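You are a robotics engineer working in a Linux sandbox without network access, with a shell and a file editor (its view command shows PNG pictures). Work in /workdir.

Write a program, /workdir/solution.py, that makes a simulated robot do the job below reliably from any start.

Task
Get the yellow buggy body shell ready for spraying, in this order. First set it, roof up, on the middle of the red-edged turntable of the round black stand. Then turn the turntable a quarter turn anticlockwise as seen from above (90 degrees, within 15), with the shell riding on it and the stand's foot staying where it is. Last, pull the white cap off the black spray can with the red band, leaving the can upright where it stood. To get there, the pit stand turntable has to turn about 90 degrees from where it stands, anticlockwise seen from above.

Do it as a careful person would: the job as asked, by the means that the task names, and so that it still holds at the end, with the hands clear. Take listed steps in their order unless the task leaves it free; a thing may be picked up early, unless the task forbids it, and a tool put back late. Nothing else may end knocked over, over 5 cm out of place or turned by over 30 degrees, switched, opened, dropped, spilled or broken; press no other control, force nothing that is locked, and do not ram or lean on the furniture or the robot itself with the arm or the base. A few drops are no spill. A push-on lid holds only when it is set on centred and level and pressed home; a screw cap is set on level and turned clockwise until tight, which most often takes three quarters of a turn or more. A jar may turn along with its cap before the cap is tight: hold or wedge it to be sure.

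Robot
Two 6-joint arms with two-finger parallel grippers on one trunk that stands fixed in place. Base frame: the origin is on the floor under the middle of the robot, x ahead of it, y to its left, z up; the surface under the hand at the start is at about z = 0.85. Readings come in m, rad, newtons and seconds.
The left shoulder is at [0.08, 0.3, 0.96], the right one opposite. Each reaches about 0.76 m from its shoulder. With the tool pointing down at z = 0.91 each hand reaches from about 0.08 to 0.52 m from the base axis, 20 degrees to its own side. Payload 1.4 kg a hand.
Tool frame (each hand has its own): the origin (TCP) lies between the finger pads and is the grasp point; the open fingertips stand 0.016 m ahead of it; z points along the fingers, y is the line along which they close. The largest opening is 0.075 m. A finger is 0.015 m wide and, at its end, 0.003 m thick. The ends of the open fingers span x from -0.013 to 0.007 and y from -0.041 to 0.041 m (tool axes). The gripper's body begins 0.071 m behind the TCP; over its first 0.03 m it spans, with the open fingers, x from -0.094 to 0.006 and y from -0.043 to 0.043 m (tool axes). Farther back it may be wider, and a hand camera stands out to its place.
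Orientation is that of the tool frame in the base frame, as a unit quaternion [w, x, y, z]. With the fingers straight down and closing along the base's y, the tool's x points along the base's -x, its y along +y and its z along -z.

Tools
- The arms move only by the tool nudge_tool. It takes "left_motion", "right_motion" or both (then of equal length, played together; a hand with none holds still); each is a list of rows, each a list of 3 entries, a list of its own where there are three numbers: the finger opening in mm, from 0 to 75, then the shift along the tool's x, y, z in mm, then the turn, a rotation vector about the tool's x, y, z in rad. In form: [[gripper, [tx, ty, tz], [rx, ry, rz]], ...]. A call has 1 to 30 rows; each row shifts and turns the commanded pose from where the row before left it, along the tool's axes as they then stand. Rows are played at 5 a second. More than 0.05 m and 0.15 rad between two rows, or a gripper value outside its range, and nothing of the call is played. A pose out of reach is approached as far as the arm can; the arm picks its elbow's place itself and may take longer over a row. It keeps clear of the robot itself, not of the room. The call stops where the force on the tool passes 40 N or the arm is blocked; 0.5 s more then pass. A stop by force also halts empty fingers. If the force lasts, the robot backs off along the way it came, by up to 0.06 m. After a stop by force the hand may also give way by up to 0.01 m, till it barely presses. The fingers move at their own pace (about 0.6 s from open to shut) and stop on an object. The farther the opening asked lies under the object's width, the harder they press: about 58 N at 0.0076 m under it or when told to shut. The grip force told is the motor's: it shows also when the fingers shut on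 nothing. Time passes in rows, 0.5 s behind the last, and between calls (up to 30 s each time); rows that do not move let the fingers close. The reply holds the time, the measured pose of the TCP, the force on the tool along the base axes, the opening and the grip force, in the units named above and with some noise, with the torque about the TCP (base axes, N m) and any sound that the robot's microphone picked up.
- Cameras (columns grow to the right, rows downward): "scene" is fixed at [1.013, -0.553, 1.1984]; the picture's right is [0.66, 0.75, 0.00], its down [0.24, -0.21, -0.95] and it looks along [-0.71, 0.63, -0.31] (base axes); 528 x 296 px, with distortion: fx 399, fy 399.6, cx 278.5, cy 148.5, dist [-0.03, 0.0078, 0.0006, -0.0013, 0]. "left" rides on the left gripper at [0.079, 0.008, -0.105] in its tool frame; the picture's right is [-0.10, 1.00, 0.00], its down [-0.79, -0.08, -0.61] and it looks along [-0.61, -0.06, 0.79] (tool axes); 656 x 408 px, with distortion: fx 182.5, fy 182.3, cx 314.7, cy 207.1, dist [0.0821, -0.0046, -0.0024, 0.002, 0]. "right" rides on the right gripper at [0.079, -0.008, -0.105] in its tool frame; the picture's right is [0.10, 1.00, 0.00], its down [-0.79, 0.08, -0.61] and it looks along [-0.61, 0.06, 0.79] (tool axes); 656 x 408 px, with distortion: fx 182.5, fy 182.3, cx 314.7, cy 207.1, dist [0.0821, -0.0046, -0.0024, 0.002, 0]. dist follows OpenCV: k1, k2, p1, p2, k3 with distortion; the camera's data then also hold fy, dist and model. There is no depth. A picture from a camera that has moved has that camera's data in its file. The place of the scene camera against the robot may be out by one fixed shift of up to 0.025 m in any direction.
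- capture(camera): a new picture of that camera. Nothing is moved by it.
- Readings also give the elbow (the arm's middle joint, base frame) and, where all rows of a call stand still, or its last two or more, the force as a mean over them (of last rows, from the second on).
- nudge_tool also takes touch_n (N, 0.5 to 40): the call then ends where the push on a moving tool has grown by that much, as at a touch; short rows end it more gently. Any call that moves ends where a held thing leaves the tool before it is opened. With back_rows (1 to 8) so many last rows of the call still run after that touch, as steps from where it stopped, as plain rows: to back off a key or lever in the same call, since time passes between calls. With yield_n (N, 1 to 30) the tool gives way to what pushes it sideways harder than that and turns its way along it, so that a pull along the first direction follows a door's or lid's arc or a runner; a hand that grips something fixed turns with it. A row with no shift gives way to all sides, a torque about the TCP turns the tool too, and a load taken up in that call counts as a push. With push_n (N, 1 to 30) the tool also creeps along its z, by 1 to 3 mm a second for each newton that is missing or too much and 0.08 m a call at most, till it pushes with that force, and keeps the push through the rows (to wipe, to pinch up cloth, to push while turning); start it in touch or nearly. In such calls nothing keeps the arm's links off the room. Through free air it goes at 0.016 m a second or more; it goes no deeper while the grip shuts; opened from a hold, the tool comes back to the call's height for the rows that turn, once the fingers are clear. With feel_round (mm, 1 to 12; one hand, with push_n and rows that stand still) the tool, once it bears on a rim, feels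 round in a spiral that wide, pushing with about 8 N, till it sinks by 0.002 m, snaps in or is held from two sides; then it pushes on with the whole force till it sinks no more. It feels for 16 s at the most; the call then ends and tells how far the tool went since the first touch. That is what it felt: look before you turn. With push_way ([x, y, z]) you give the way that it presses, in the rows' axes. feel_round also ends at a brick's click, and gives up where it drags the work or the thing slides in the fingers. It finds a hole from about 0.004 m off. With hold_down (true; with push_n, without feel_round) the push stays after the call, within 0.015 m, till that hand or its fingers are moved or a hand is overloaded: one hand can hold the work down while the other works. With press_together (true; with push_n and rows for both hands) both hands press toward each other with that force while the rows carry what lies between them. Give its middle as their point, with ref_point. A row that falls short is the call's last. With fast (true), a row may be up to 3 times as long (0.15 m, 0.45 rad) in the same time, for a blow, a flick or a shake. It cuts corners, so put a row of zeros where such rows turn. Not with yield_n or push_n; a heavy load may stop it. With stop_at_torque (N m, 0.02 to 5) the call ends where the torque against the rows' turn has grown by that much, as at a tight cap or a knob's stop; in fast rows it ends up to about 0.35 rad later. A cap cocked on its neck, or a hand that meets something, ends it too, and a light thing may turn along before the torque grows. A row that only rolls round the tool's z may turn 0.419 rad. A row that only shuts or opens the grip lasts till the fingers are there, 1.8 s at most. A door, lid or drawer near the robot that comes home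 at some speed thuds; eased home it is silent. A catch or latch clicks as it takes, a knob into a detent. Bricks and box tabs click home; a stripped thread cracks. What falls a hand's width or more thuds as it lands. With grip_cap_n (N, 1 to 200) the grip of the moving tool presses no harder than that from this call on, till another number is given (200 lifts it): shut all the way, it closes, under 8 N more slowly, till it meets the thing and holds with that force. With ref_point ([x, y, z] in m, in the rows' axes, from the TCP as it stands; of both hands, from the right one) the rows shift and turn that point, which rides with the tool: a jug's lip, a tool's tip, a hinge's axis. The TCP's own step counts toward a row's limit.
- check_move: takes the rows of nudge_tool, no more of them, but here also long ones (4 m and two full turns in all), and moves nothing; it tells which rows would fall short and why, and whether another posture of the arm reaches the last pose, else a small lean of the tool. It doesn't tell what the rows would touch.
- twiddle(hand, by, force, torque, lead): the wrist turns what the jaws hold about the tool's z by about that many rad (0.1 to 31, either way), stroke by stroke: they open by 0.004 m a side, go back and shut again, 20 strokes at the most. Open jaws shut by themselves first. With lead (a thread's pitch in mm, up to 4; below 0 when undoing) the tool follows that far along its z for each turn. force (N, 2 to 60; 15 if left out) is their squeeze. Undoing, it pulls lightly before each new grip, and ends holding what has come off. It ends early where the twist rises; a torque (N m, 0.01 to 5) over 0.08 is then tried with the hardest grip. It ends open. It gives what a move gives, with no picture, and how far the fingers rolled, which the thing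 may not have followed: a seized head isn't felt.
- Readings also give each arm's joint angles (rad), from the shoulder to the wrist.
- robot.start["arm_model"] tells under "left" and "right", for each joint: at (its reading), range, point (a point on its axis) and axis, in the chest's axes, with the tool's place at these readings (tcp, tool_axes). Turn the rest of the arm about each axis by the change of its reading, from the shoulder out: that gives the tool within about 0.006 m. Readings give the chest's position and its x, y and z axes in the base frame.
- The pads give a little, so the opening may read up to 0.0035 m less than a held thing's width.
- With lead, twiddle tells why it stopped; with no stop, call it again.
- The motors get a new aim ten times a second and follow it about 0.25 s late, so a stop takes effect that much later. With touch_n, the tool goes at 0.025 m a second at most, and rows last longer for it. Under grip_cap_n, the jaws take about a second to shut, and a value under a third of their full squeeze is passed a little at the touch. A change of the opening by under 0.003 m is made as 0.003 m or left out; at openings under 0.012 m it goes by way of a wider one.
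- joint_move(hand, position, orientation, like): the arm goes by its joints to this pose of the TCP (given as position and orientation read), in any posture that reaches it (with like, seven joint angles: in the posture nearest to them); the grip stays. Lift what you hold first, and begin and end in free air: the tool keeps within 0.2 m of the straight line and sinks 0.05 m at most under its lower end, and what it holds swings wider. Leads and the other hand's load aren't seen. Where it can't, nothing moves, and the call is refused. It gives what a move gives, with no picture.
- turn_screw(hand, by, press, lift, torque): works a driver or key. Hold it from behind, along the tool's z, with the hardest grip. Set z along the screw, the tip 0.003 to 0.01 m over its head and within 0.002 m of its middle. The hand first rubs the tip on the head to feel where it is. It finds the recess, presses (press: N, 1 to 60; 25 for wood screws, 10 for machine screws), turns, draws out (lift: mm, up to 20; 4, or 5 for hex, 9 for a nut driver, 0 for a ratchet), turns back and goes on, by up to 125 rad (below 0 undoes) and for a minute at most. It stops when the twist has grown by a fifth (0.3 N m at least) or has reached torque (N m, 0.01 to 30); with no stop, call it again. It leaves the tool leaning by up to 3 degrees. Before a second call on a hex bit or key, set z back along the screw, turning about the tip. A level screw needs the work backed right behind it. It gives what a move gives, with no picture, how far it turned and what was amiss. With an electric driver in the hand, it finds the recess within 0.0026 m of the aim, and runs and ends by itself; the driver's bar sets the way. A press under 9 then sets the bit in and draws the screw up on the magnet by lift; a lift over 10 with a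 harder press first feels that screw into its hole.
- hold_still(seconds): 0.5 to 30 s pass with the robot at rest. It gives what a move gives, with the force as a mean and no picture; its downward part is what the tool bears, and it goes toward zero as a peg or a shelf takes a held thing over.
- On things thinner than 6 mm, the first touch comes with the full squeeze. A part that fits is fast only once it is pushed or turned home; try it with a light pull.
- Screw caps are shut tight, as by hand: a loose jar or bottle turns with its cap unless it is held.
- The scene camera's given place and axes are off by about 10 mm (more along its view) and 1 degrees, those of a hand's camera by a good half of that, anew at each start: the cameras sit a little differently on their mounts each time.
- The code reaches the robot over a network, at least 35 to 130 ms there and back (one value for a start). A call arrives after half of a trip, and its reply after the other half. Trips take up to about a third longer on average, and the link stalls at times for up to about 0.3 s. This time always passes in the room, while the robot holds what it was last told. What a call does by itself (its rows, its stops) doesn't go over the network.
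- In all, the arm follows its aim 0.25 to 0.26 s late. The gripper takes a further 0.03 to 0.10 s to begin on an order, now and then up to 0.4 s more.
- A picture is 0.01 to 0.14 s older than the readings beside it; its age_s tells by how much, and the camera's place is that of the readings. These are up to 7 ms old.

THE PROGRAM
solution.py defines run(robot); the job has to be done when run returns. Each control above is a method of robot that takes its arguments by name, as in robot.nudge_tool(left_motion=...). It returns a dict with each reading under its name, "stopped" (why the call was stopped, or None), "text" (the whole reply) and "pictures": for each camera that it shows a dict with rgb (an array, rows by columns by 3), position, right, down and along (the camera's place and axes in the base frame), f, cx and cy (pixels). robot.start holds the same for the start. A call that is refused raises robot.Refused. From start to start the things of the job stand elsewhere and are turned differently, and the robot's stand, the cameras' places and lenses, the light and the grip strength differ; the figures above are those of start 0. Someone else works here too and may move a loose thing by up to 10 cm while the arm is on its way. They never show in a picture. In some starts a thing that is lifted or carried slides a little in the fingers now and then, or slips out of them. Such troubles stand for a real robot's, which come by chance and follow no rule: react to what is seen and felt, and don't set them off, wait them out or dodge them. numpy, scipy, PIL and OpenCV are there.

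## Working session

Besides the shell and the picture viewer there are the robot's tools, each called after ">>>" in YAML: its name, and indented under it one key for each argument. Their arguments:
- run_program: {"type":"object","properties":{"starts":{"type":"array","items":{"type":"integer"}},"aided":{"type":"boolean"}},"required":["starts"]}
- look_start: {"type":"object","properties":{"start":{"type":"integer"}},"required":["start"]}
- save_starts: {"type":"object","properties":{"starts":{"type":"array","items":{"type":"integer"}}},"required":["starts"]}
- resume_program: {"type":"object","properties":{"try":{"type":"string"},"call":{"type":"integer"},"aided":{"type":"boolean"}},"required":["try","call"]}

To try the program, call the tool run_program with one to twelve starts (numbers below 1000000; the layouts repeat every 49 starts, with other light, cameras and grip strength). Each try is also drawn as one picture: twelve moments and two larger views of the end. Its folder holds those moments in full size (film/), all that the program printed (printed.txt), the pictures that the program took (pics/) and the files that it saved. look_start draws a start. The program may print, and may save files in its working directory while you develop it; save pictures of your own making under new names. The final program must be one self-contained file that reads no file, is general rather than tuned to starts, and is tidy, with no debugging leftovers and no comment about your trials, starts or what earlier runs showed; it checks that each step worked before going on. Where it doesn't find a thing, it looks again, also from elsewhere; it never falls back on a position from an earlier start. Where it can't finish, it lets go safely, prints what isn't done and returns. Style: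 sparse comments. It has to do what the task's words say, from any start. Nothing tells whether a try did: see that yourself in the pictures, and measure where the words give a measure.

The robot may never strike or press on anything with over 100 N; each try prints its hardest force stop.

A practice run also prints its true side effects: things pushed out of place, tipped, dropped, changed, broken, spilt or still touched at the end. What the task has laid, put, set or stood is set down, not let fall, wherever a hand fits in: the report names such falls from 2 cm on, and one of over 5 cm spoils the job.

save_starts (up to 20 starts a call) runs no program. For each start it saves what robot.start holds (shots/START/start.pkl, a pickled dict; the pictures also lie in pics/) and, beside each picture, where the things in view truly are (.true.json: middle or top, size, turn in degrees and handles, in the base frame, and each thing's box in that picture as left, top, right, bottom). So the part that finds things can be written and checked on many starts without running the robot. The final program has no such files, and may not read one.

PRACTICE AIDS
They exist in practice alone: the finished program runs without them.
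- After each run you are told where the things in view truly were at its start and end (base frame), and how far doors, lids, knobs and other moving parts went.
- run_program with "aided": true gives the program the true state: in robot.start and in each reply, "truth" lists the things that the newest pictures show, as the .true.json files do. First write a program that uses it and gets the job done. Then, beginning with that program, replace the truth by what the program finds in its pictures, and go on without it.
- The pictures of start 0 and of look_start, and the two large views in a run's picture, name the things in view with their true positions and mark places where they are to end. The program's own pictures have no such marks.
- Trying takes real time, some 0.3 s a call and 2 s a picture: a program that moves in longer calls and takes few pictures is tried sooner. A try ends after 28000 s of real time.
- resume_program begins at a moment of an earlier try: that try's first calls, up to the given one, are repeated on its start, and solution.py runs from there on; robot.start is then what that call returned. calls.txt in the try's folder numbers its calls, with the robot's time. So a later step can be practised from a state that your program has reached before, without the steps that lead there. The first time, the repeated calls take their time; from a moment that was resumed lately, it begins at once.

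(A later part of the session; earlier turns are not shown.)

>>> run_program:
  starts: [2021,2022,2023,2024,2025,2026,2027,2028,2029,2030,2031,2032]

```text
start 2021: the program ran to its end; ended at 499 s after 269 calls; force stops 0; side effects: none; picture: runs/067_start2021/film.png
truly, at the start (base frame, m): buggy body shell middle [0.495, -0.169, 0.872], turned -100.0 degrees; pit stand top top [0.57, 0.0, 0.902], turned -90.0 degrees; pit stand turntable middle [0.57, 0.0, 0.897], turned to -0.0 degrees (shut 0.0, open 360.0); red spray paint can middle [0.615, 0.275, 0.939], turned -63.0 degrees; lid middle [0.615, 0.275, 1.023], turned -63.0 degrees; kitchen scale tare button middle [0.704, 0.235, 0.869], slid to -0.0 (shut 0.0, open 0.002); front suspension arm middle [0.736, -0.336, 0.875], turned to -0.1 degrees (shut -2.0, open 11.0); ribbed front wheel middle [0.738, -0.302, 0.877], turned -3.0 degrees; pit stand middle [0.57, 0.0, 0.871], turned -90.0 degrees; front suspension arm middle [0.738, -0.413, 0.875], turned to -0.1 degrees (shut -2.0, open 11.0); pliers middle [0.688, 0.058, 0.858], turned -84.0 degrees; steering bellcrank middle [0.764, -0.364, 0.872], turned to -0.0 degrees (shut -25.0, open 25.0); ribbed front wheel middle [0.74, -0.45, 0.877], turned 0.0 degrees; tie rod middle [0.755, -0.418, 0.877], slid to -0.0 (shut -0.007, open 0.007); steering bellcrank middle [0.765, -0.384, 0.872], turned to -0.0 degrees (shut -25.0, open 25.0); drag link middle [0.778, -0.392, 0.879], slid to -0.0 (shut -0.006, open 0.006)
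truly, at the end (base frame, m): buggy body shell middle [0.58, -0.007, 0.924], turned 41.0 degrees; pit stand top top [0.57, 0.0, 0.902], turned -7.0 degrees; pit stand turntable middle [0.57, 0.0, 0.897], turned to 83.2 degrees (shut 0.0, open 360.0); red spray paint can middle [0.61, 0.27, 0.939], turned -70.0 degrees; lid middle [0.564, -0.149, 0.876], turned -69.0 degrees
truly, parts that move: pit stand turntable turns from 0 (shut) to 360 (open) degrees: -0 at the start, -5.1 to 83.2 on the way, 83.2 at the end; kitchen scale tare button slides from 0 (shut) to 2 (open) mm: -0 at the start, -0 to -0 on the way, -0 at the end; front suspension arm turns from -2 (shut) to 11 (open) degrees: -0.1 at the start, -0.1 to -0.1 on the way, -0.1 at the end; front suspension arm turns from -2 (shut) to 11 (open) degrees: -0.1 at the start, -0.1 to -0.1 on the way, -0.1 at the end; steering bellcrank turns from -25 (shut) to 25 (open) degrees: -0 at the start, -0 to -0 on the way, -0 at the end; tie rod slides from -7 (shut) to 7 (open) mm: -0 at the start, -0 to -0 on the way, -0 at the end; steering bellcrank turns from -25 (shut) to 25 (open) degrees: -0 at the start, -0 to -0 on the way, -0 at the end; drag link slides from -6 (shut) to 6 (open) mm: -0 at the start, -0 to -0 on the way, -0 at the end
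TROUBLE a move was stopped: stopped in row 6 (right hand): the held thing left the tool; the commanded pose is now the measured one
TROUBLE a move was stopped: stopped in row 4 (right hand): the held thing left the tool; the commanded pose is now the measured one

start 2022: the program ran to its end; ended at 355 s after 217 calls; force stops 0; side effects: none; picture: runs/067_start2022/film.png
truly, at the start (base frame, m): buggy body shell middle [0.433, -0.235, 0.872], turned 99.0 degrees; pit stand top top [0.52, -0.05, 0.902], turned -90.0 degrees; pit stand turntable middle [0.52, -0.05, 0.897], turned to -0.0 degrees (shut 0.0, open 360.0); red spray paint can middle [0.545, 0.263, 0.939], turned -142.0 degrees; lid middle [0.545, 0.263, 1.023], turned -142.0 degrees; pit stand middle [0.52, -0.05, 0.871], turned -90.0 degrees; kitchen scale tare button middle [0.654, 0.185, 0.869], slid to -0.0 (shut 0.0, open 0.002); ribbed front wheel middle [0.688, -0.352, 0.877], turned -3.0 degrees; front suspension arm middle [0.686, -0.386, 0.875], turned to -0.1 degrees (shut -2.0, open 11.0); front suspension arm middle [0.688, -0.463, 0.875], turned to -0.1 degrees (shut -2.0, open 11.0); ribbed front wheel middle [0.69, -0.5, 0.877], turned 0.0 degrees; pliers middle [0.638, 0.008, 0.858], turned -84.0 degrees; servo tester switch middle [0.722, -0.161, 0.868], slid to 0.0 (shut 0.0, open 0.008); kitchen scale middle [0.74, 0.24, 0.859], turned -90.0 degrees
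truly, at the end (base frame, m): buggy body shell middle [0.512, -0.042, 0.924], turned -132.0 degrees; pit stand top top [0.52, -0.05, 0.902], turned -1.0 degrees; pit stand turntable middle [0.52, -0.05, 0.897], turned to 89.4 degrees (shut 0.0, open 360.0); red spray paint can middle [0.543, 0.263, 0.939], turned -147.0 degrees; lid middle [0.443, -0.178, 0.876], turned 165.0 degrees; ribbed front wheel middle [0.688, -0.352, 0.877], turned -3.0 degrees; front suspension arm middle [0.686, -0.386, 0.875], turned to -0.1 degrees (shut -2.0, open 11.0); pit stand middle [0.52, -0.05, 0.871], turned -90.0 degrees; kitchen scale tare button middle [0.654, 0.185, 0.869], slid to -0.0 (shut 0.0, open 0.002)
truly, parts that move: pit stand turntable turns from 0 (shut) to 360 (open) degrees: -0 at the start, -0 to 89.4 on the way, 89.4 at the end; kitchen scale tare button slides from 0 (shut) to 2 (open) mm: -0 at the start, -0 to -0 on the way, -0 at the end; front suspension arm turns from -2 (shut) to 11 (open) degrees: -0.1 at the start, -0.1 to -0.1 on the way, -0.1 at the end; front suspension arm turns from -2 (shut) to 11 (open) degrees: -0.1 at the start, -0.1 to -0.1 on the way, -0.1 at the end; servo tester switch slides from 0 (shut) to 8 (open) mm: 0 at the start, 0 to 0 on the way, 0 at the end; front suspension arm turns from -2 (shut) to 11 (open) degrees: -0.1 at the start, -0.1 to -0.1 on the way, -0.1 at the end; servo tester knob turns from -70 (shut) to 70 (open) degrees: -0 at the start, -0 to -0 on the way, -0 at the end; battery strap turns from 0 (shut) to 115 (open) degrees: -0 at the start, -0 to -0 on the way, -0 at the end

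start 2023: the program ran to its end; ended at 323 s after 189 calls; force stops 0; side effects: none; picture: runs/067_start2023/film.png
truly, at the start (base frame, m): buggy body shell middle [0.671, -0.292, 0.872], turned -175.0 degrees; pit stand top top [0.62, -0.05, 0.902], turned -90.0 degrees; pit stand turntable middle [0.62, -0.05, 0.897], turned to -0.0 degrees (shut 0.0, open 360.0); red spray paint can middle [0.501, 0.116, 0.939], turned 171.0 degrees; lid middle [0.501, 0.116, 1.023], turned 171.0 degrees; pit stand middle [0.62, -0.05, 0.871], turned -90.0 degrees; kitchen scale tare button middle [0.754, 0.185, 0.869], slid to -0.0 (shut 0.0, open 0.002); ribbed front wheel middle [0.788, -0.352, 0.877], turned -3.0 degrees; front suspension arm middle [0.788, -0.463, 0.875], turned to -0.1 degrees (shut -2.0, open 11.0); steering bellcrank middle [0.814, -0.414, 0.872], turned to -0.0 degrees (shut -25.0, open 25.0); steering knuckle middle [0.79, -0.49, 0.877], turned to -0.0 degrees (shut -25.0, open 25.0); pliers middle [0.738, 0.008, 0.858], turned -84.0 degrees; tie rod middle [0.805, -0.468, 0.877], slid to -0.0 (shut -0.007, open 0.007); ribbed front wheel middle [0.79, -0.5, 0.877], turned 0.0 degrees; servo tester switch middle [0.822, -0.161, 0.868], slid to 0.0 (shut 0.0, open 0.008); kitchen scale middle [0.84, 0.24, 0.859], turned -90.0 degrees
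truly, at the end (base frame, m): buggy body shell middle [0.629, -0.053, 0.924], turned 43.0 degrees; pit stand top top [0.62, -0.05, 0.902], turned -4.0 degrees; pit stand turntable middle [0.62, -0.05, 0.897], turned to 86.1 degrees (shut 0.0, open 360.0); red spray paint can middle [0.501, 0.118, 0.939], turned 170.0 degrees; lid middle [0.527, -0.157, 0.876], turned 141.0 degrees
truly, parts that move: pit stand turntable turns from 0 (shut) to 360 (open) degrees: -0 at the start, -0 to 86.1 on the way, 86.1 at the end; kitchen scale tare button slides from 0 (shut) to 2 (open) mm: -0 at the start, -0 to -0 on the way, -0 at the end; front suspension arm turns from -2 (shut) to 11 (open) degrees: -0.1 at the start, -0.1 to -0.1 on the way, -0.1 at the end; steering bellcrank turns from -25 (shut) to 25 (open) degrees: -0 at the start, -0 to -0 on the way, -0 at the end; steering knuckle turns from -25 (shut) to 25 (open) degrees: -0 at the start, -0 to -0 on the way, -0 at the end; tie rod slides from -7 (shut) to 7 (open) mm: -0 at the start, -0 to -0 on the way, -0 at the end; servo tester switch slides from 0 (shut) to 8 (open) mm: 0 at the start, 0 to 0 on the way, 0 at the end; front suspension arm turns from -2 (shut) to 11 (open) degrees: -0.1 at the start, -0.1 to -0.1 on the way, -0.1 at the end
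TROUBLE the right hand does not get to its place

start 2024: the program ran to its end; ended at 451 s after 228 calls; force stops 0; side effects: none; picture: runs/067_start2024/film.png
truly, at the start (base frame, m): buggy body shell middle [0.524, -0.259, 0.872], turned -110.0 degrees; pit stand top top [0.52, 0.0, 0.902], turned -90.0 degrees; pit stand turntable middle [0.52, 0.0, 0.897], turned to -0.0 degrees (shut 0.0, open 360.0); red spray paint can middle [0.439, 0.251, 0.939], turned -129.0 degrees; kitchen scale tare button middle [0.654, 0.235, 0.869], slid to -0.0 (shut 0.0, open 0.002); lid middle [0.439, 0.251, 1.023], turned -129.0 degrees; kitchen scale middle [0.74, 0.29, 0.859], turned -90.0 degrees; pliers middle [0.638, 0.058, 0.858], turned -84.0 degrees; ribbed front wheel middle [0.688, -0.302, 0.877], turned -3.0 degrees; front suspension arm middle [0.686, -0.336, 0.875], turned to -0.1 degrees (shut -2.0, open 11.0); pit stand middle [0.52, 0.0, 0.871], turned -90.0 degrees; tie rod middle [0.702, -0.331, 0.877], slid to -0.0 (shut -0.007, open 0.007); front suspension arm middle [0.688, -0.413, 0.875], turned to -0.1 degrees (shut -2.0, open 11.0); steering knuckle middle [0.69, -0.44, 0.877], turned to -0.0 degrees (shut -25.0, open 25.0); ribbed front wheel middle [0.69, -0.45, 0.877], turned 0.0 degrees; servo tester switch middle [0.722, -0.111, 0.868], slid to 0.0 (shut 0.0, open 0.008)
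truly, at the end (base frame, m): buggy body shell middle [0.529, -0.006, 0.924], turned 45.0 degrees; pit stand top top [0.52, 0.0, 0.902], turned -5.0 degrees; pit stand turntable middle [0.52, 0.0, 0.897], turned to 85.1 degrees (shut 0.0, open 360.0); red spray paint can middle [0.439, 0.251, 0.939], turned -129.0 degrees; lid middle [0.434, -0.117, 0.876], turned 180.0 degrees; kitchen scale tare button middle [0.654, 0.235, 0.869], slid to -0.0 (shut 0.0, open 0.002); front suspension arm middle [0.686, -0.336, 0.875], turned to -0.1 degrees (shut -2.0, open 11.0); ribbed front wheel middle [0.688, -0.302, 0.877], turned -3.0 degrees; front suspension arm middle [0.688, -0.413, 0.875], turned to -0.1 degrees (shut -2.0, open 11.0); ribbed front wheel middle [0.69, -0.45, 0.877], turned 0.0 degrees; tie rod middle [0.702, -0.331, 0.877], slid to -0.0 (shut -0.007, open 0.007)
truly, parts that move: pit stand turntable turns from 0 (shut) to 360 (open) degrees: -0 at the start, -0.2 to 85.1 on the way, 85.1 at the end; kitchen scale tare button slides from 0 (shut) to 2 (open) mm: -0 at the start, -0 to -0 on the way, -0 at the end; front suspension arm turns from -2 (shut) to 11 (open) degrees: -0.1 at the start, -0.1 to -0.1 on the way, -0.1 at the end; tie rod slides from -7 (shut) to 7 (open) mm: -0 at the start, -0 to -0 on the way, -0 at the end; front suspension arm turns from -2 (shut) to 11 (open) degrees: -0.1 at the start, -0.1 to -0.1 on the way, -0.1 at the end; steering knuckle turns from -25 (shut) to 25 (open) degrees: -0 at the start, -0 to -0 on the way, -0 at the end; servo tester switch slides from 0 (shut) to 8 (open) mm: 0 at the start, 0 to 0 on the way, 0 at the end; servo tester knob turns from -70 (shut) to 70 (open) degrees: -0 at the start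, -0 to -0 on the way, -0 at the end
TROUBLE a move was stopped: stopped in row 6 (right hand): the held thing left the tool; the commanded pose is now the measured one
TROUBLE a move was stopped: stopped in row 14 (right hand): the held thing left the tool; the commanded pose is now the measured one
TROUBLE a move was stopped: stopped in row 4 (right hand): the held thing left the tool; the commanded pose is now the measured one
TROUBLE a move was stopped: stopped in row 9 (right hand): the held thing left the tool; the commanded pose is now the measured one

start 2025: the program ran to its end; ended at 258 s after 156 calls; force stops 0; side effects: none; picture: runs/067_start2025/film.png
truly, at the start (base frame, m): buggy body shell middle [0.529, -0.297, 0.872], turned -127.0 degrees; pit stand top top [0.57, 0.0, 0.902], turned -90.0 degrees; pit stand turntable middle [0.57, 0.0, 0.897], turned to -0.0 degrees (shut 0.0, open 360.0); red spray paint can middle [0.437, 0.255, 0.939], turned 54.0 degrees; lid middle [0.437, 0.255, 1.023], turned 54.0 degrees; kitchen scale middle [0.79, 0.29, 0.859], turned -90.0 degrees; pliers middle [0.688, 0.058, 0.858], turned -84.0 degrees; pit stand middle [0.57, 0.0, 0.871], turned -90.0 degrees; ribbed front wheel middle [0.74, -0.45, 0.877], turned 0.0 degrees; front suspension arm middle [0.738, -0.413, 0.875], turned to -0.1 degrees (shut -2.0, open 11.0); front suspension arm middle [0.736, -0.336, 0.875], turned to -0.1 degrees (shut -2.0, open 11.0); steering bellcrank middle [0.765, -0.384, 0.872], turned to -0.0 degrees (shut -25.0, open 25.0); steering bellcrank middle [0.764, -0.364, 0.872], turned to -0.0 degrees (shut -25.0, open 25.0)
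truly, at the end (base frame, m): buggy body shell middle [0.576, -0.008, 0.924], turned 46.0 degrees; pit stand top top [0.57, 0.0, 0.902], turned -4.0 degrees; pit stand turntable middle [0.57, 0.0, 0.897], turned to 86.1 degrees (shut 0.0, open 360.0); red spray paint can middle [0.419, 0.24, 0.939], turned 41.0 degrees; lid middle [0.48, -0.113, 0.876], turned -10.0 degrees
truly, parts that move: pit stand turntable turns from 0 (shut) to 360 (open) degrees: -0 at the start, -0.1 to 86.1 on the way, 86.1 at the end; front suspension arm turns from -2 (shut) to 11 (open) degrees: -0.1 at the start, -0.1 to -0.1 on the way, -0.1 at the end; front suspension arm turns from -2 (shut) to 11 (open) degrees: -0.1 at the start, -0.1 to -0.1 on the way, -0.1 at the end; steering bellcrank turns from -25 (shut) to 25 (open) degrees: -0 at the start, -0 to -0 on the way, -0 at the end; steering bellcrank turns from -25 (shut) to 25 (open) degrees: -0 at the start, -0 to -0 on the way, -0 at the end; steering bellcrank turns from -25 (shut) to 25 (open) degrees: -0 at the start, -0 to -0 on the way, -0 at the end; servo tester knob turns from -70 (shut) to 70 (open) degrees: -0 at the start, -0 to -0 on the way, -0 at the end; front suspension arm turns from -2 (shut) to 11 (open) degrees: -0.1 at the start, -0.1 to -0.1 on the way, -0.1 at the end
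TROUBLE the can is no longer where it was seen

start 2026: the program ran to its end; ended at 296 s after 177 calls; force stops 0; side effects: none; picture: runs/067_start2026/film.png
truly, at the start (base frame, m): buggy body shell middle [0.57, -0.301, 0.872], turned 118.0 degrees; pit stand top top [0.57, -0.05, 0.902], turned -90.0 degrees; pit stand turntable middle [0.57, -0.05, 0.897], turned to -0.0 degrees (shut 0.0, open 360.0); red spray paint can middle [0.506, 0.076, 0.939], turned 45.0 degrees; lid middle [0.506, 0.076, 1.023], turned 45.0 degrees; pit stand middle [0.57, -0.05, 0.871], turned -90.0 degrees; kitchen scale tare button middle [0.704, 0.185, 0.869], slid to -0.0 (shut 0.0, open 0.002); ribbed front wheel middle [0.738, -0.352, 0.877], turned -3.0 degrees; front suspension arm middle [0.736, -0.386, 0.875], turned to -0.1 degrees (shut -2.0, open 11.0); front suspension arm middle [0.738, -0.463, 0.875], turned to -0.1 degrees (shut -2.0, open 11.0); steering bellcrank middle [0.764, -0.414, 0.872], turned to -0.0 degrees (shut -25.0, open 25.0); steering knuckle middle [0.74, -0.49, 0.877], turned to -0.0 degrees (shut -25.0, open 25.0); tie rod middle [0.755, -0.468, 0.877], slid to -0.0 (shut -0.007, open 0.007); ribbed front wheel middle [0.74, -0.5, 0.877], turned 0.0 degrees; servo tester switch middle [0.772, -0.161, 0.868], slid to 0.0 (shut 0.0, open 0.008); kitchen scale middle [0.79, 0.24, 0.859], turned -90.0 degrees
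truly, at the end (base frame, m): buggy body shell middle [0.562, -0.038, 0.924], turned -129.0 degrees; pit stand top top [0.57, -0.05, 0.902], turned 2.0 degrees; pit stand turntable middle [0.57, -0.05, 0.897], turned to 91.6 degrees (shut 0.0, open 360.0); red spray paint can middle [0.506, 0.076, 0.939], turned 45.0 degrees; lid middle [0.503, -0.174, 0.876], turned 4.0 degrees
truly, parts that move: pit stand turntable turns from 0 (shut) to 360 (open) degrees: -0 at the start, -2.1 to 91.6 on the way, 91.6 at the end; kitchen scale tare button slides from 0 (shut) to 2 (open) mm: -0 at the start, -0 to -0 on the way, -0 at the end; front suspension arm turns from -2 (shut) to 11 (open) degrees: -0.1 at the start, -0.1 to -0.1 on the way, -0.1 at the end; front suspension arm turns from -2 (shut) to 11 (open) degrees: -0.1 at the start, -0.1 to -0.1 on the way, -0.1 at the end; steering bellcrank turns from -25 (shut) to 25 (open) degrees: -0 at the start, -0 to -0 on the way, -0 at the end; steering knuckle turns from -25 (shut) to 25 (open) degrees: -0 at the start, -0 to -0 on the way, -0 at the end; tie rod slides from -7 (shut) to 7 (open) mm: -0 at the start, -0 to -0 on the way, -0 at the end; servo tester switch slides from 0 (shut) to 8 (open) mm: 0 at the start, 0 to 0 on the way, 0 at the end

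start 2027: the program ran to its end; ended at 334 s after 195 calls; force stops 0; side effects: none; picture: runs/067_start2027/film.png
truly, at the start (base frame, m): buggy body shell middle [0.63, -0.175, 0.872], turned 50.0 degrees; pit stand top top [0.62, 0.1, 0.902], turned -90.0 degrees; pit stand turntable middle [0.62, 0.1, 0.897], turned to -0.0 degrees (shut 0.0, open 360.0); red spray paint can middle [0.501, 0.294, 0.939], turned 144.0 degrees; lid middle [0.501, 0.294, 1.023], turned 144.0 degrees; pit stand middle [0.62, 0.1, 0.871], turned -90.0 degrees; front suspension arm middle [0.788, -0.313, 0.875], turned to -0.1 degrees (shut -2.0, open 11.0); front suspension arm middle [0.786, -0.236, 0.875], turned to -0.1 degrees (shut -2.0, open 11.0); steering knuckle middle [0.79, -0.34, 0.877], turned to -0.0 degrees (shut -25.0, open 25.0); ribbed front wheel middle [0.79, -0.35, 0.877], turned 0.0 degrees; ribbed front wheel middle [0.788, -0.202, 0.877], turned -3.0 degrees; steering rack middle [0.802, -0.274, 0.87], slid to -0.0 (shut -0.007, open 0.007); tie rod middle [0.805, -0.318, 0.877], slid to -0.0 (shut -0.007, open 0.007); tie rod middle [0.802, -0.231, 0.877], slid to -0.0 (shut -0.007, open 0.007); steering bellcrank middle [0.815, -0.284, 0.872], turned to -0.0 degrees (shut -25.0, open 25.0); steering bellcrank middle [0.814, -0.264, 0.872], turned to -0.0 degrees (shut -25.0, open 25.0)
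truly, at the end (base frame, m): buggy body shell middle [0.609, 0.11, 0.924], turned -133.0 degrees; pit stand top top [0.62, 0.1, 0.902], turned -1.0 degrees; pit stand turntable middle [0.62, 0.1, 0.897], turned to 88.6 degrees (shut 0.0, open 360.0); red spray paint can middle [0.495, 0.291, 0.939], turned 142.0 degrees; lid middle [0.523, -0.027, 0.876], turned 91.0 degrees
truly, parts that move: pit stand turntable turns from 0 (shut) to 360 (open) degrees: -0 at the start, -0.8 to 88.6 on the way, 88.6 at the end; front suspension arm turns from -2 (shut) to 11 (open) degrees: -0.1 at the start, -0.1 to -0.1 on the way, -0.1 at the end; front suspension arm turns from -2 (shut) to 11 (open) degrees: -0.1 at the start, -0.1 to -0.1 on the way, -0.1 at the end; steering knuckle turns from -25 (shut) to 25 (open) degrees: -0 at the start, -0 to -0 on the way, -0 at the end; steering rack slides from -7 (shut) to 7 (open) mm: -0 at the start, -0 to -0 on the way, -0 at the end; tie rod slides from -7 (shut) to 7 (open) mm: -0 at the start, -0 to -0 on the way, -0 at the end; steering bellcrank turns from -25 (shut) to 25 (open) degrees: -0 at the start, -0 to -0 on the way, -0 at the end; steering bellcrank turns from -25 (shut) to 25 (open) degrees: -0 at the start, -0 to -0 on the way, -0 at the end
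TROUBLE the shell is no longer where it was seen

start 2028: the program ran to its end; ended at 332 s after 207 calls; force stops 0; side effects: none; picture: runs/067_start2028/film.png
truly, at the start (base frame, m): buggy body shell middle [0.542, -0.251, 0.872], turned -95.0 degrees; pit stand top top [0.57, -0.05, 0.902], turned -90.0 degrees; pit stand turntable middle [0.57, -0.05, 0.897], turned to -0.0 degrees (shut 0.0, open 360.0); red spray paint can middle [0.591, 0.084, 0.939], turned -131.0 degrees; pit stand middle [0.57, -0.05, 0.871], turned -90.0 degrees; lid middle [0.591, 0.084, 1.023], turned -131.0 degrees; kitchen scale tare button middle [0.704, 0.185, 0.869], slid to -0.0 (shut 0.0, open 0.002); ribbed front wheel middle [0.738, -0.352, 0.877], turned -3.0 degrees; front suspension arm middle [0.738, -0.463, 0.875], turned to -0.1 degrees (shut -2.0, open 11.0); steering knuckle middle [0.74, -0.49, 0.877], turned to -0.0 degrees (shut -25.0, open 25.0); tie rod middle [0.755, -0.468, 0.877], slid to -0.0 (shut -0.007, open 0.007); ribbed front wheel middle [0.74, -0.5, 0.877], turned 0.0 degrees; servo tester switch middle [0.772, -0.161, 0.868], slid to 0.0 (shut 0.0, open 0.008); kitchen scale middle [0.79, 0.24, 0.859], turned -90.0 degrees; pliers middle [0.688, 0.008, 0.858], turned -84.0 degrees; servo tester knob middle [0.789, -0.165, 0.872], turned to -0.0 degrees (shut -70.0, open 70.0)
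truly, at the end (base frame, m): buggy body shell middle [0.577, -0.057, 0.924], turned 52.0 degrees; pit stand top top [0.57, -0.05, 0.902], turned 4.0 degrees; pit stand turntable middle [0.57, -0.05, 0.897], turned to 93.8 degrees (shut 0.0, open 360.0); red spray paint can middle [0.59, 0.084, 0.939], turned -133.0 degrees; lid middle [0.494, -0.178, 0.876], turned -176.0 degrees
truly, parts that move: pit stand turntable turns from 0 (shut) to 360 (open) degrees: -0 at the start, -0 to 93.8 on the way, 93.8 at the end; kitchen scale tare button slides from 0 (shut) to 2 (open) mm: -0 at the start, -0 to -0 on the way, -0 at the end; front suspension arm turns from -2 (shut) to 11 (open) degrees: -0.1 at the start, -0.1 to -0.1 on the way, -0.1 at the end; steering knuckle turns from -25 (shut) to 25 (open) degrees: -0 at the start, -0 to -0 on the way, -0 at the end; tie rod slides from -7 (shut) to 7 (open) mm: -0 at the start, -0 to -0 on the way, -0 at the end; servo tester switch slides from 0 (shut) to 8 (open) mm: 0 at the start, 0 to 0 on the way, 0 at the end; servo tester knob turns from -70 (shut) to 70 (open) degrees: -0 at the start, -0 to -0 on the way, -0 at the end; front suspension arm turns from -2 (shut) to 11 (open) degrees: -0.1 at the start, -0.1 to -0.1 on the way, -0.1 at the end
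TROUBLE a move was stopped: stopped in row 16 (right hand): the held thing left the tool; the commanded pose is now the measured one

start 2029: the program ran to its end; ended at 318 s after 131 calls; force stops 0; side effects: none; picture: runs/067_start2029/film.png
truly, at the start (base frame, m): buggy body shell middle [0.584, -0.406, 0.872], turned 117.0 degrees; pit stand top top [0.57, -0.05, 0.902], turned -90.0 degrees; pit stand turntable middle [0.57, -0.05, 0.897], turned to -0.0 degrees (shut 0.0, open 360.0); red spray paint can middle [0.501, 0.246, 0.939], turned 0.0 degrees; lid middle [0.501, 0.246, 1.023], turned 0.0 degrees; ribbed front wheel middle [0.74, -0.5, 0.877], turned 0.0 degrees; front suspension arm middle [0.738, -0.463, 0.875], turned to -0.1 degrees (shut -2.0, open 11.0); tie rod middle [0.755, -0.468, 0.877], slid to -0.0 (shut -0.007, open 0.007); front suspension arm middle [0.736, -0.386, 0.875], turned to -0.1 degrees (shut -2.0, open 11.0); pit stand middle [0.57, -0.05, 0.871], turned -90.0 degrees; ribbed front wheel middle [0.738, -0.352, 0.877], turned -3.0 degrees
truly, at the end (base frame, m): buggy body shell middle [0.577, -0.048, 0.924], turned 143.0 degrees; pit stand top top [0.57, -0.05, 0.902], turned -90.0 degrees; pit stand turntable middle [0.57, -0.05, 0.897], turned to -0.1 degrees (shut 0.0, open 360.0); red spray paint can middle [0.501, 0.246, 0.939], turned 0.0 degrees; lid middle [0.501, 0.246, 1.023], turned 0.0 degrees
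truly, parts that move: pit stand turntable turns from 0 (shut) to 360 (open) degrees: -0 at the start, -0.1 to -0 on the way, -0.1 at the end; front suspension arm turns from -2 (shut) to 11 (open) degrees: -0.1 at the start, -0.1 to -0.1 on the way, -0.1 at the end; tie rod slides from -7 (shut) to 7 (open) mm: -0 at the start, -0 to -0 on the way, -0 at the end; front suspension arm turns from -2 (shut) to 11 (open) degrees: -0.1 at the start, -0.1 to -0.1 on the way, -0.1 at the end; servo tester switch slides from 0 (shut) to 8 (open) mm: 0 at the start, 0 to 0 on the way, 0 at the end; servo tester knob turns from -70 (shut) to 70 (open) degrees: -0 at the start, -0 to -0 on the way, -0 at the end; front suspension arm turns from -2 (shut) to 11 (open) degrees: -0.1 at the start, -0.1 to -0.1 on the way, -0.1 at the end; steering bellcrank turns from -25 (shut) to 25 (open) degrees: -0 at the start, -0 to -0 on the way, -0 at the end
TROUBLE the shell slides in the fingers
TROUBLE a move was stopped: stopped in row 5 (right hand): the held thing left the tool; the commanded pose is now the measured one
TROUBLE a move was stopped: stopped in row 10 (right hand): the held thing left the tool; the commanded pose is now the measured one
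TROUBLE the right arm finds no free way
TROUBLE the right arm finds no free way
TROUBLE the right arm finds no free way
TROUBLE the right arm finds no free way
TROUBLE the right arm finds no free way
TROUBLE the right arm finds no free way
TROUBLE the right arm finds no free way
TROUBLE the right arm finds no free way
TROUBLE the right arm finds no free way
TROUBLE the right arm finds no free way
Not finished (the right arm finds no free way): the turntable is not turned; the cap is not off the can; the can is not seen upright at its place; the shell is not seen in place at the end

start 2030: the program ran to its end; ended at 198 s after 96 calls; force stops 0; side effects: none; picture: runs/067_start2030/film.png
truly, at the start (base frame, m): buggy body shell middle [0.55, -0.249, 0.872], turned 177.0 degrees; pit stand top top [0.57, -0.05, 0.902], turned -90.0 degrees; pit stand turntable middle [0.57, -0.05, 0.897], turned to -0.0 degrees (shut 0.0, open 360.0); red spray paint can middle [0.499, 0.082, 0.939], turned 7.0 degrees; lid middle [0.499, 0.082, 1.023], turned 7.0 degrees; pit stand middle [0.57, -0.05, 0.871], turned -90.0 degrees; kitchen scale tare button middle [0.704, 0.185, 0.869], slid to -0.0 (shut 0.0, open 0.002); ribbed front wheel middle [0.738, -0.352, 0.877], turned -3.0 degrees; front suspension arm middle [0.736, -0.386, 0.875], turned to -0.1 degrees (shut -2.0, open 11.0); front suspension arm middle [0.738, -0.463, 0.875], turned to -0.1 degrees (shut -2.0, open 11.0); steering bellcrank middle [0.764, -0.414, 0.872], turned to -0.0 degrees (shut -25.0, open 25.0); steering bellcrank middle [0.765, -0.434, 0.872], turned to -0.0 degrees (shut -25.0, open 25.0); tie rod middle [0.755, -0.468, 0.877], slid to -0.0 (shut -0.007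, open 0.007); ribbed front wheel middle [0.74, -0.5, 0.877], turned 0.0 degrees; servo tester switch middle [0.772, -0.161, 0.868], slid to 0.0 (shut 0.0, open 0.008); kitchen scale middle [0.79, 0.24, 0.859], turned -90.0 degrees
truly, at the end (base frame, m): buggy body shell middle [0.544, -0.136, 0.905], turned -27.0 degrees; pit stand top top [0.57, -0.05, 0.902], turned -89.0 degrees; pit stand turntable middle [0.57, -0.05, 0.897], turned to 0.6 degrees (shut 0.0, open 360.0); red spray paint can middle [0.499, 0.082, 0.939], turned 7.0 degrees; lid middle [0.499, 0.082, 1.023], turned 7.0 degrees
truly, parts that move: pit stand turntable turns from 0 (shut) to 360 (open) degrees: -0 at the start, -0 to 0.6 on the way, 0.6 at the end; kitchen scale tare button slides from 0 (shut) to 2 (open) mm: -0 at the start, -0 to -0 on the way, -0 at the end; front suspension arm turns from -2 (shut) to 11 (open) degrees: -0.1 at the start, -0.1 to -0.1 on the way, -0.1 at the end; front suspension arm turns from -2 (shut) to 11 (open) degrees: -0.1 at the start, -0.1 to -0.1 on the way, -0.1 at the end; steering bellcrank turns from -25 (shut) to 25 (open) degrees: -0 at the start, -0 to -0 on the way, -0 at the end; steering bellcrank turns from -25 (shut) to 25 (open) degrees: -0 at the start, -0 to -0 on the way, -0 at the end; tie rod slides from -7 (shut) to 7 (open) mm: -0 at the start, -0 to -0 on the way, -0 at the end; servo tester switch slides from 0 (shut) to 8 (open) mm: 0 at the start, 0 to 0 on the way, 0 at the end
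TROUBLE a move was stopped: stopped in row 8 (right hand): the held thing left the tool; the commanded pose is now the measured one
TROUBLE the stand could not be measured
TROUBLE the stand could not be measured
TROUBLE the stand could not be measured
TROUBLE the stand could not be measured
TROUBLE the stand could not be measured
TROUBLE the stand could not be measured
TROUBLE the stand could not be measured
TROUBLE the stand could not be measured
TROUBLE the stand could not be measured
Not finished (the stand could not be measured): the shell is not set on the turntable; the turntable is not turned; the cap is not off the can; the can is not seen upright at its place; the shell is not seen in place at the end

start 2031: the program ran to its end; ended at 215 s after 137 calls; force stops 0; side effects: none; picture: runs/067_start2031/film.png
truly, at the start (base frame, m): buggy body shell middle [0.567, -0.354, 0.872], turned 135.0 degrees; pit stand top top [0.62, 0.0, 0.902], turned -90.0 degrees; pit stand turntable middle [0.62, 0.0, 0.897], turned to -0.0 degrees (shut 0.0, open 360.0); red spray paint can middle [0.522, 0.157, 0.939], turned -155.0 degrees; lid middle [0.522, 0.157, 1.023], turned -155.0 degrees; pit stand middle [0.62, 0.0, 0.871], turned -90.0 degrees; pliers middle [0.738, 0.058, 0.858], turned -84.0 degrees; kitchen scale middle [0.84, 0.29, 0.859], turned -90.0 degrees
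truly, at the end (base frame, m): buggy body shell middle [0.612, 0.007, 0.924], turned -136.0 degrees; pit stand top top [0.62, 0.0, 0.902], turned -1.0 degrees; pit stand turntable middle [0.62, 0.0, 0.897], turned to 88.9 degrees (shut 0.0, open 360.0); red spray paint can middle [0.522, 0.157, 0.939], turned -155.0 degrees; lid middle [0.537, -0.124, 0.876], turned 160.0 degrees
truly, parts that move: pit stand turntable turns from 0 (shut) to 360 (open) degrees: -0 at the start, -0.7 to 88.9 on the way, 88.9 at the end; front suspension arm turns from -2 (shut) to 11 (open) degrees: -0.1 at the start, -0.1 to -0.1 on the way, -0.1 at the end; servo tester switch slides from 0 (shut) to 8 (open) mm: 0 at the start, 0 to 0 on the way, 0 at the end; servo tester knob turns from -70 (shut) to 70 (open) degrees: -0 at the start, -0 to -0 on the way, -0 at the end; steering bellcrank turns from -25 (shut) to 25 (open) degrees: -0 at the start, -0 to -0 on the way, -0 at the end; front suspension arm turns from -2 (shut) to 11 (open) degrees: -0.1 at the start, -0.1 to -0.1 on the way, -0.1 at the end; steering bellcrank turns from -25 (shut) to 25 (open) degrees: -0 at the start, -0 to -0 on the way, -0 at the end; tie rod slides from -7 (shut) to 7 (open) mm: -0 at the start, -0 to -0 on the way, -0 at the end

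start 2032: the program ran to its end; ended at 253 s after 139 calls; force stops 0; side effects: none; picture: runs/067_start2032/film.png
truly, at the start (base frame, m): buggy body shell middle [0.606, -0.337, 0.872], turned 26.0 degrees; pit stand top top [0.57, -0.1, 0.902], turned -90.0 degrees; pit stand turntable middle [0.57, -0.1, 0.897], turned to -0.0 degrees (shut 0.0, open 360.0); red spray paint can middle [0.449, 0.116, 0.939], turned 100.0 degrees; lid middle [0.449, 0.116, 1.023], turned 100.0 degrees; pit stand middle [0.57, -0.1, 0.871], turned -90.0 degrees; kitchen scale tare button middle [0.704, 0.135, 0.869], slid to -0.0 (shut 0.0, open 0.002); ribbed front wheel middle [0.738, -0.402, 0.877], turned -3.0 degrees; front suspension arm middle [0.736, -0.436, 0.875], turned to -0.1 degrees (shut -2.0, open 11.0); tie rod middle [0.752, -0.431, 0.877], slid to -0.0 (shut -0.007, open 0.007); pliers middle [0.688, -0.042, 0.858], turned -84.0 degrees; front suspension arm middle [0.738, -0.513, 0.875], turned to -0.1 degrees (shut -2.0, open 11.0); servo tester knob middle [0.789, -0.215, 0.872], turned to -0.0 degrees (shut -70.0, open 70.0); steering bellcrank middle [0.764, -0.464, 0.872], turned to -0.0 degrees (shut -25.0, open 25.0); servo tester middle [0.79, -0.215, 0.86], turned -90.0 degrees; kitchen scale middle [0.79, 0.19, 0.859], turned -90.0 degrees
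truly, at the end (base frame, m): buggy body shell middle [0.561, -0.092, 0.924], turned -125.0 degrees; pit stand top top [0.57, -0.1, 0.902], turned 4.0 degrees; pit stand turntable middle [0.57, -0.1, 0.897], turned to 93.7 degrees (shut 0.0, open 360.0); red spray paint can middle [0.45, 0.116, 0.939], turned 100.0 degrees; lid middle [0.481, -0.223, 0.876], turned 43.0 degrees; pit stand middle [0.57, -0.1, 0.871], turned -90.0 degrees
truly, parts that move: pit stand turntable turns from 0 (shut) to 360 (open) degrees: -0 at the start, -0 to 93.7 on the way, 93.7 at the end; kitchen scale tare button slides from 0 (shut) to 2 (open) mm: -0 at the start, -0 to -0 on the way, -0 at the end; front suspension arm turns from -2 (shut) to 11 (open) degrees: -0.1 at the start, -0.1 to -0.1 on the way, -0.1 at the end; tie rod slides from -7 (shut) to 7 (open) mm: -0 at the start, -0 to -0 on the way, -0 at the end; front suspension arm turns from -2 (shut) to 11 (open) degrees: -0.1 at the start, -0.1 to -0.1 on the way, -0.1 at the end; servo tester knob turns from -70 (shut) to 70 (open) degrees: -0 at the start, -0 to -0 on the way, -0 at the end; steering bellcrank turns from -25 (shut) to 25 (open) degrees: -0 at the start, -0 to -0 on the way, -0 at the end; steering bellcrank turns from -25 (shut) to 25 (open) degrees: -0 at the start, -0 to -0 on the way, -0 at the end
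```

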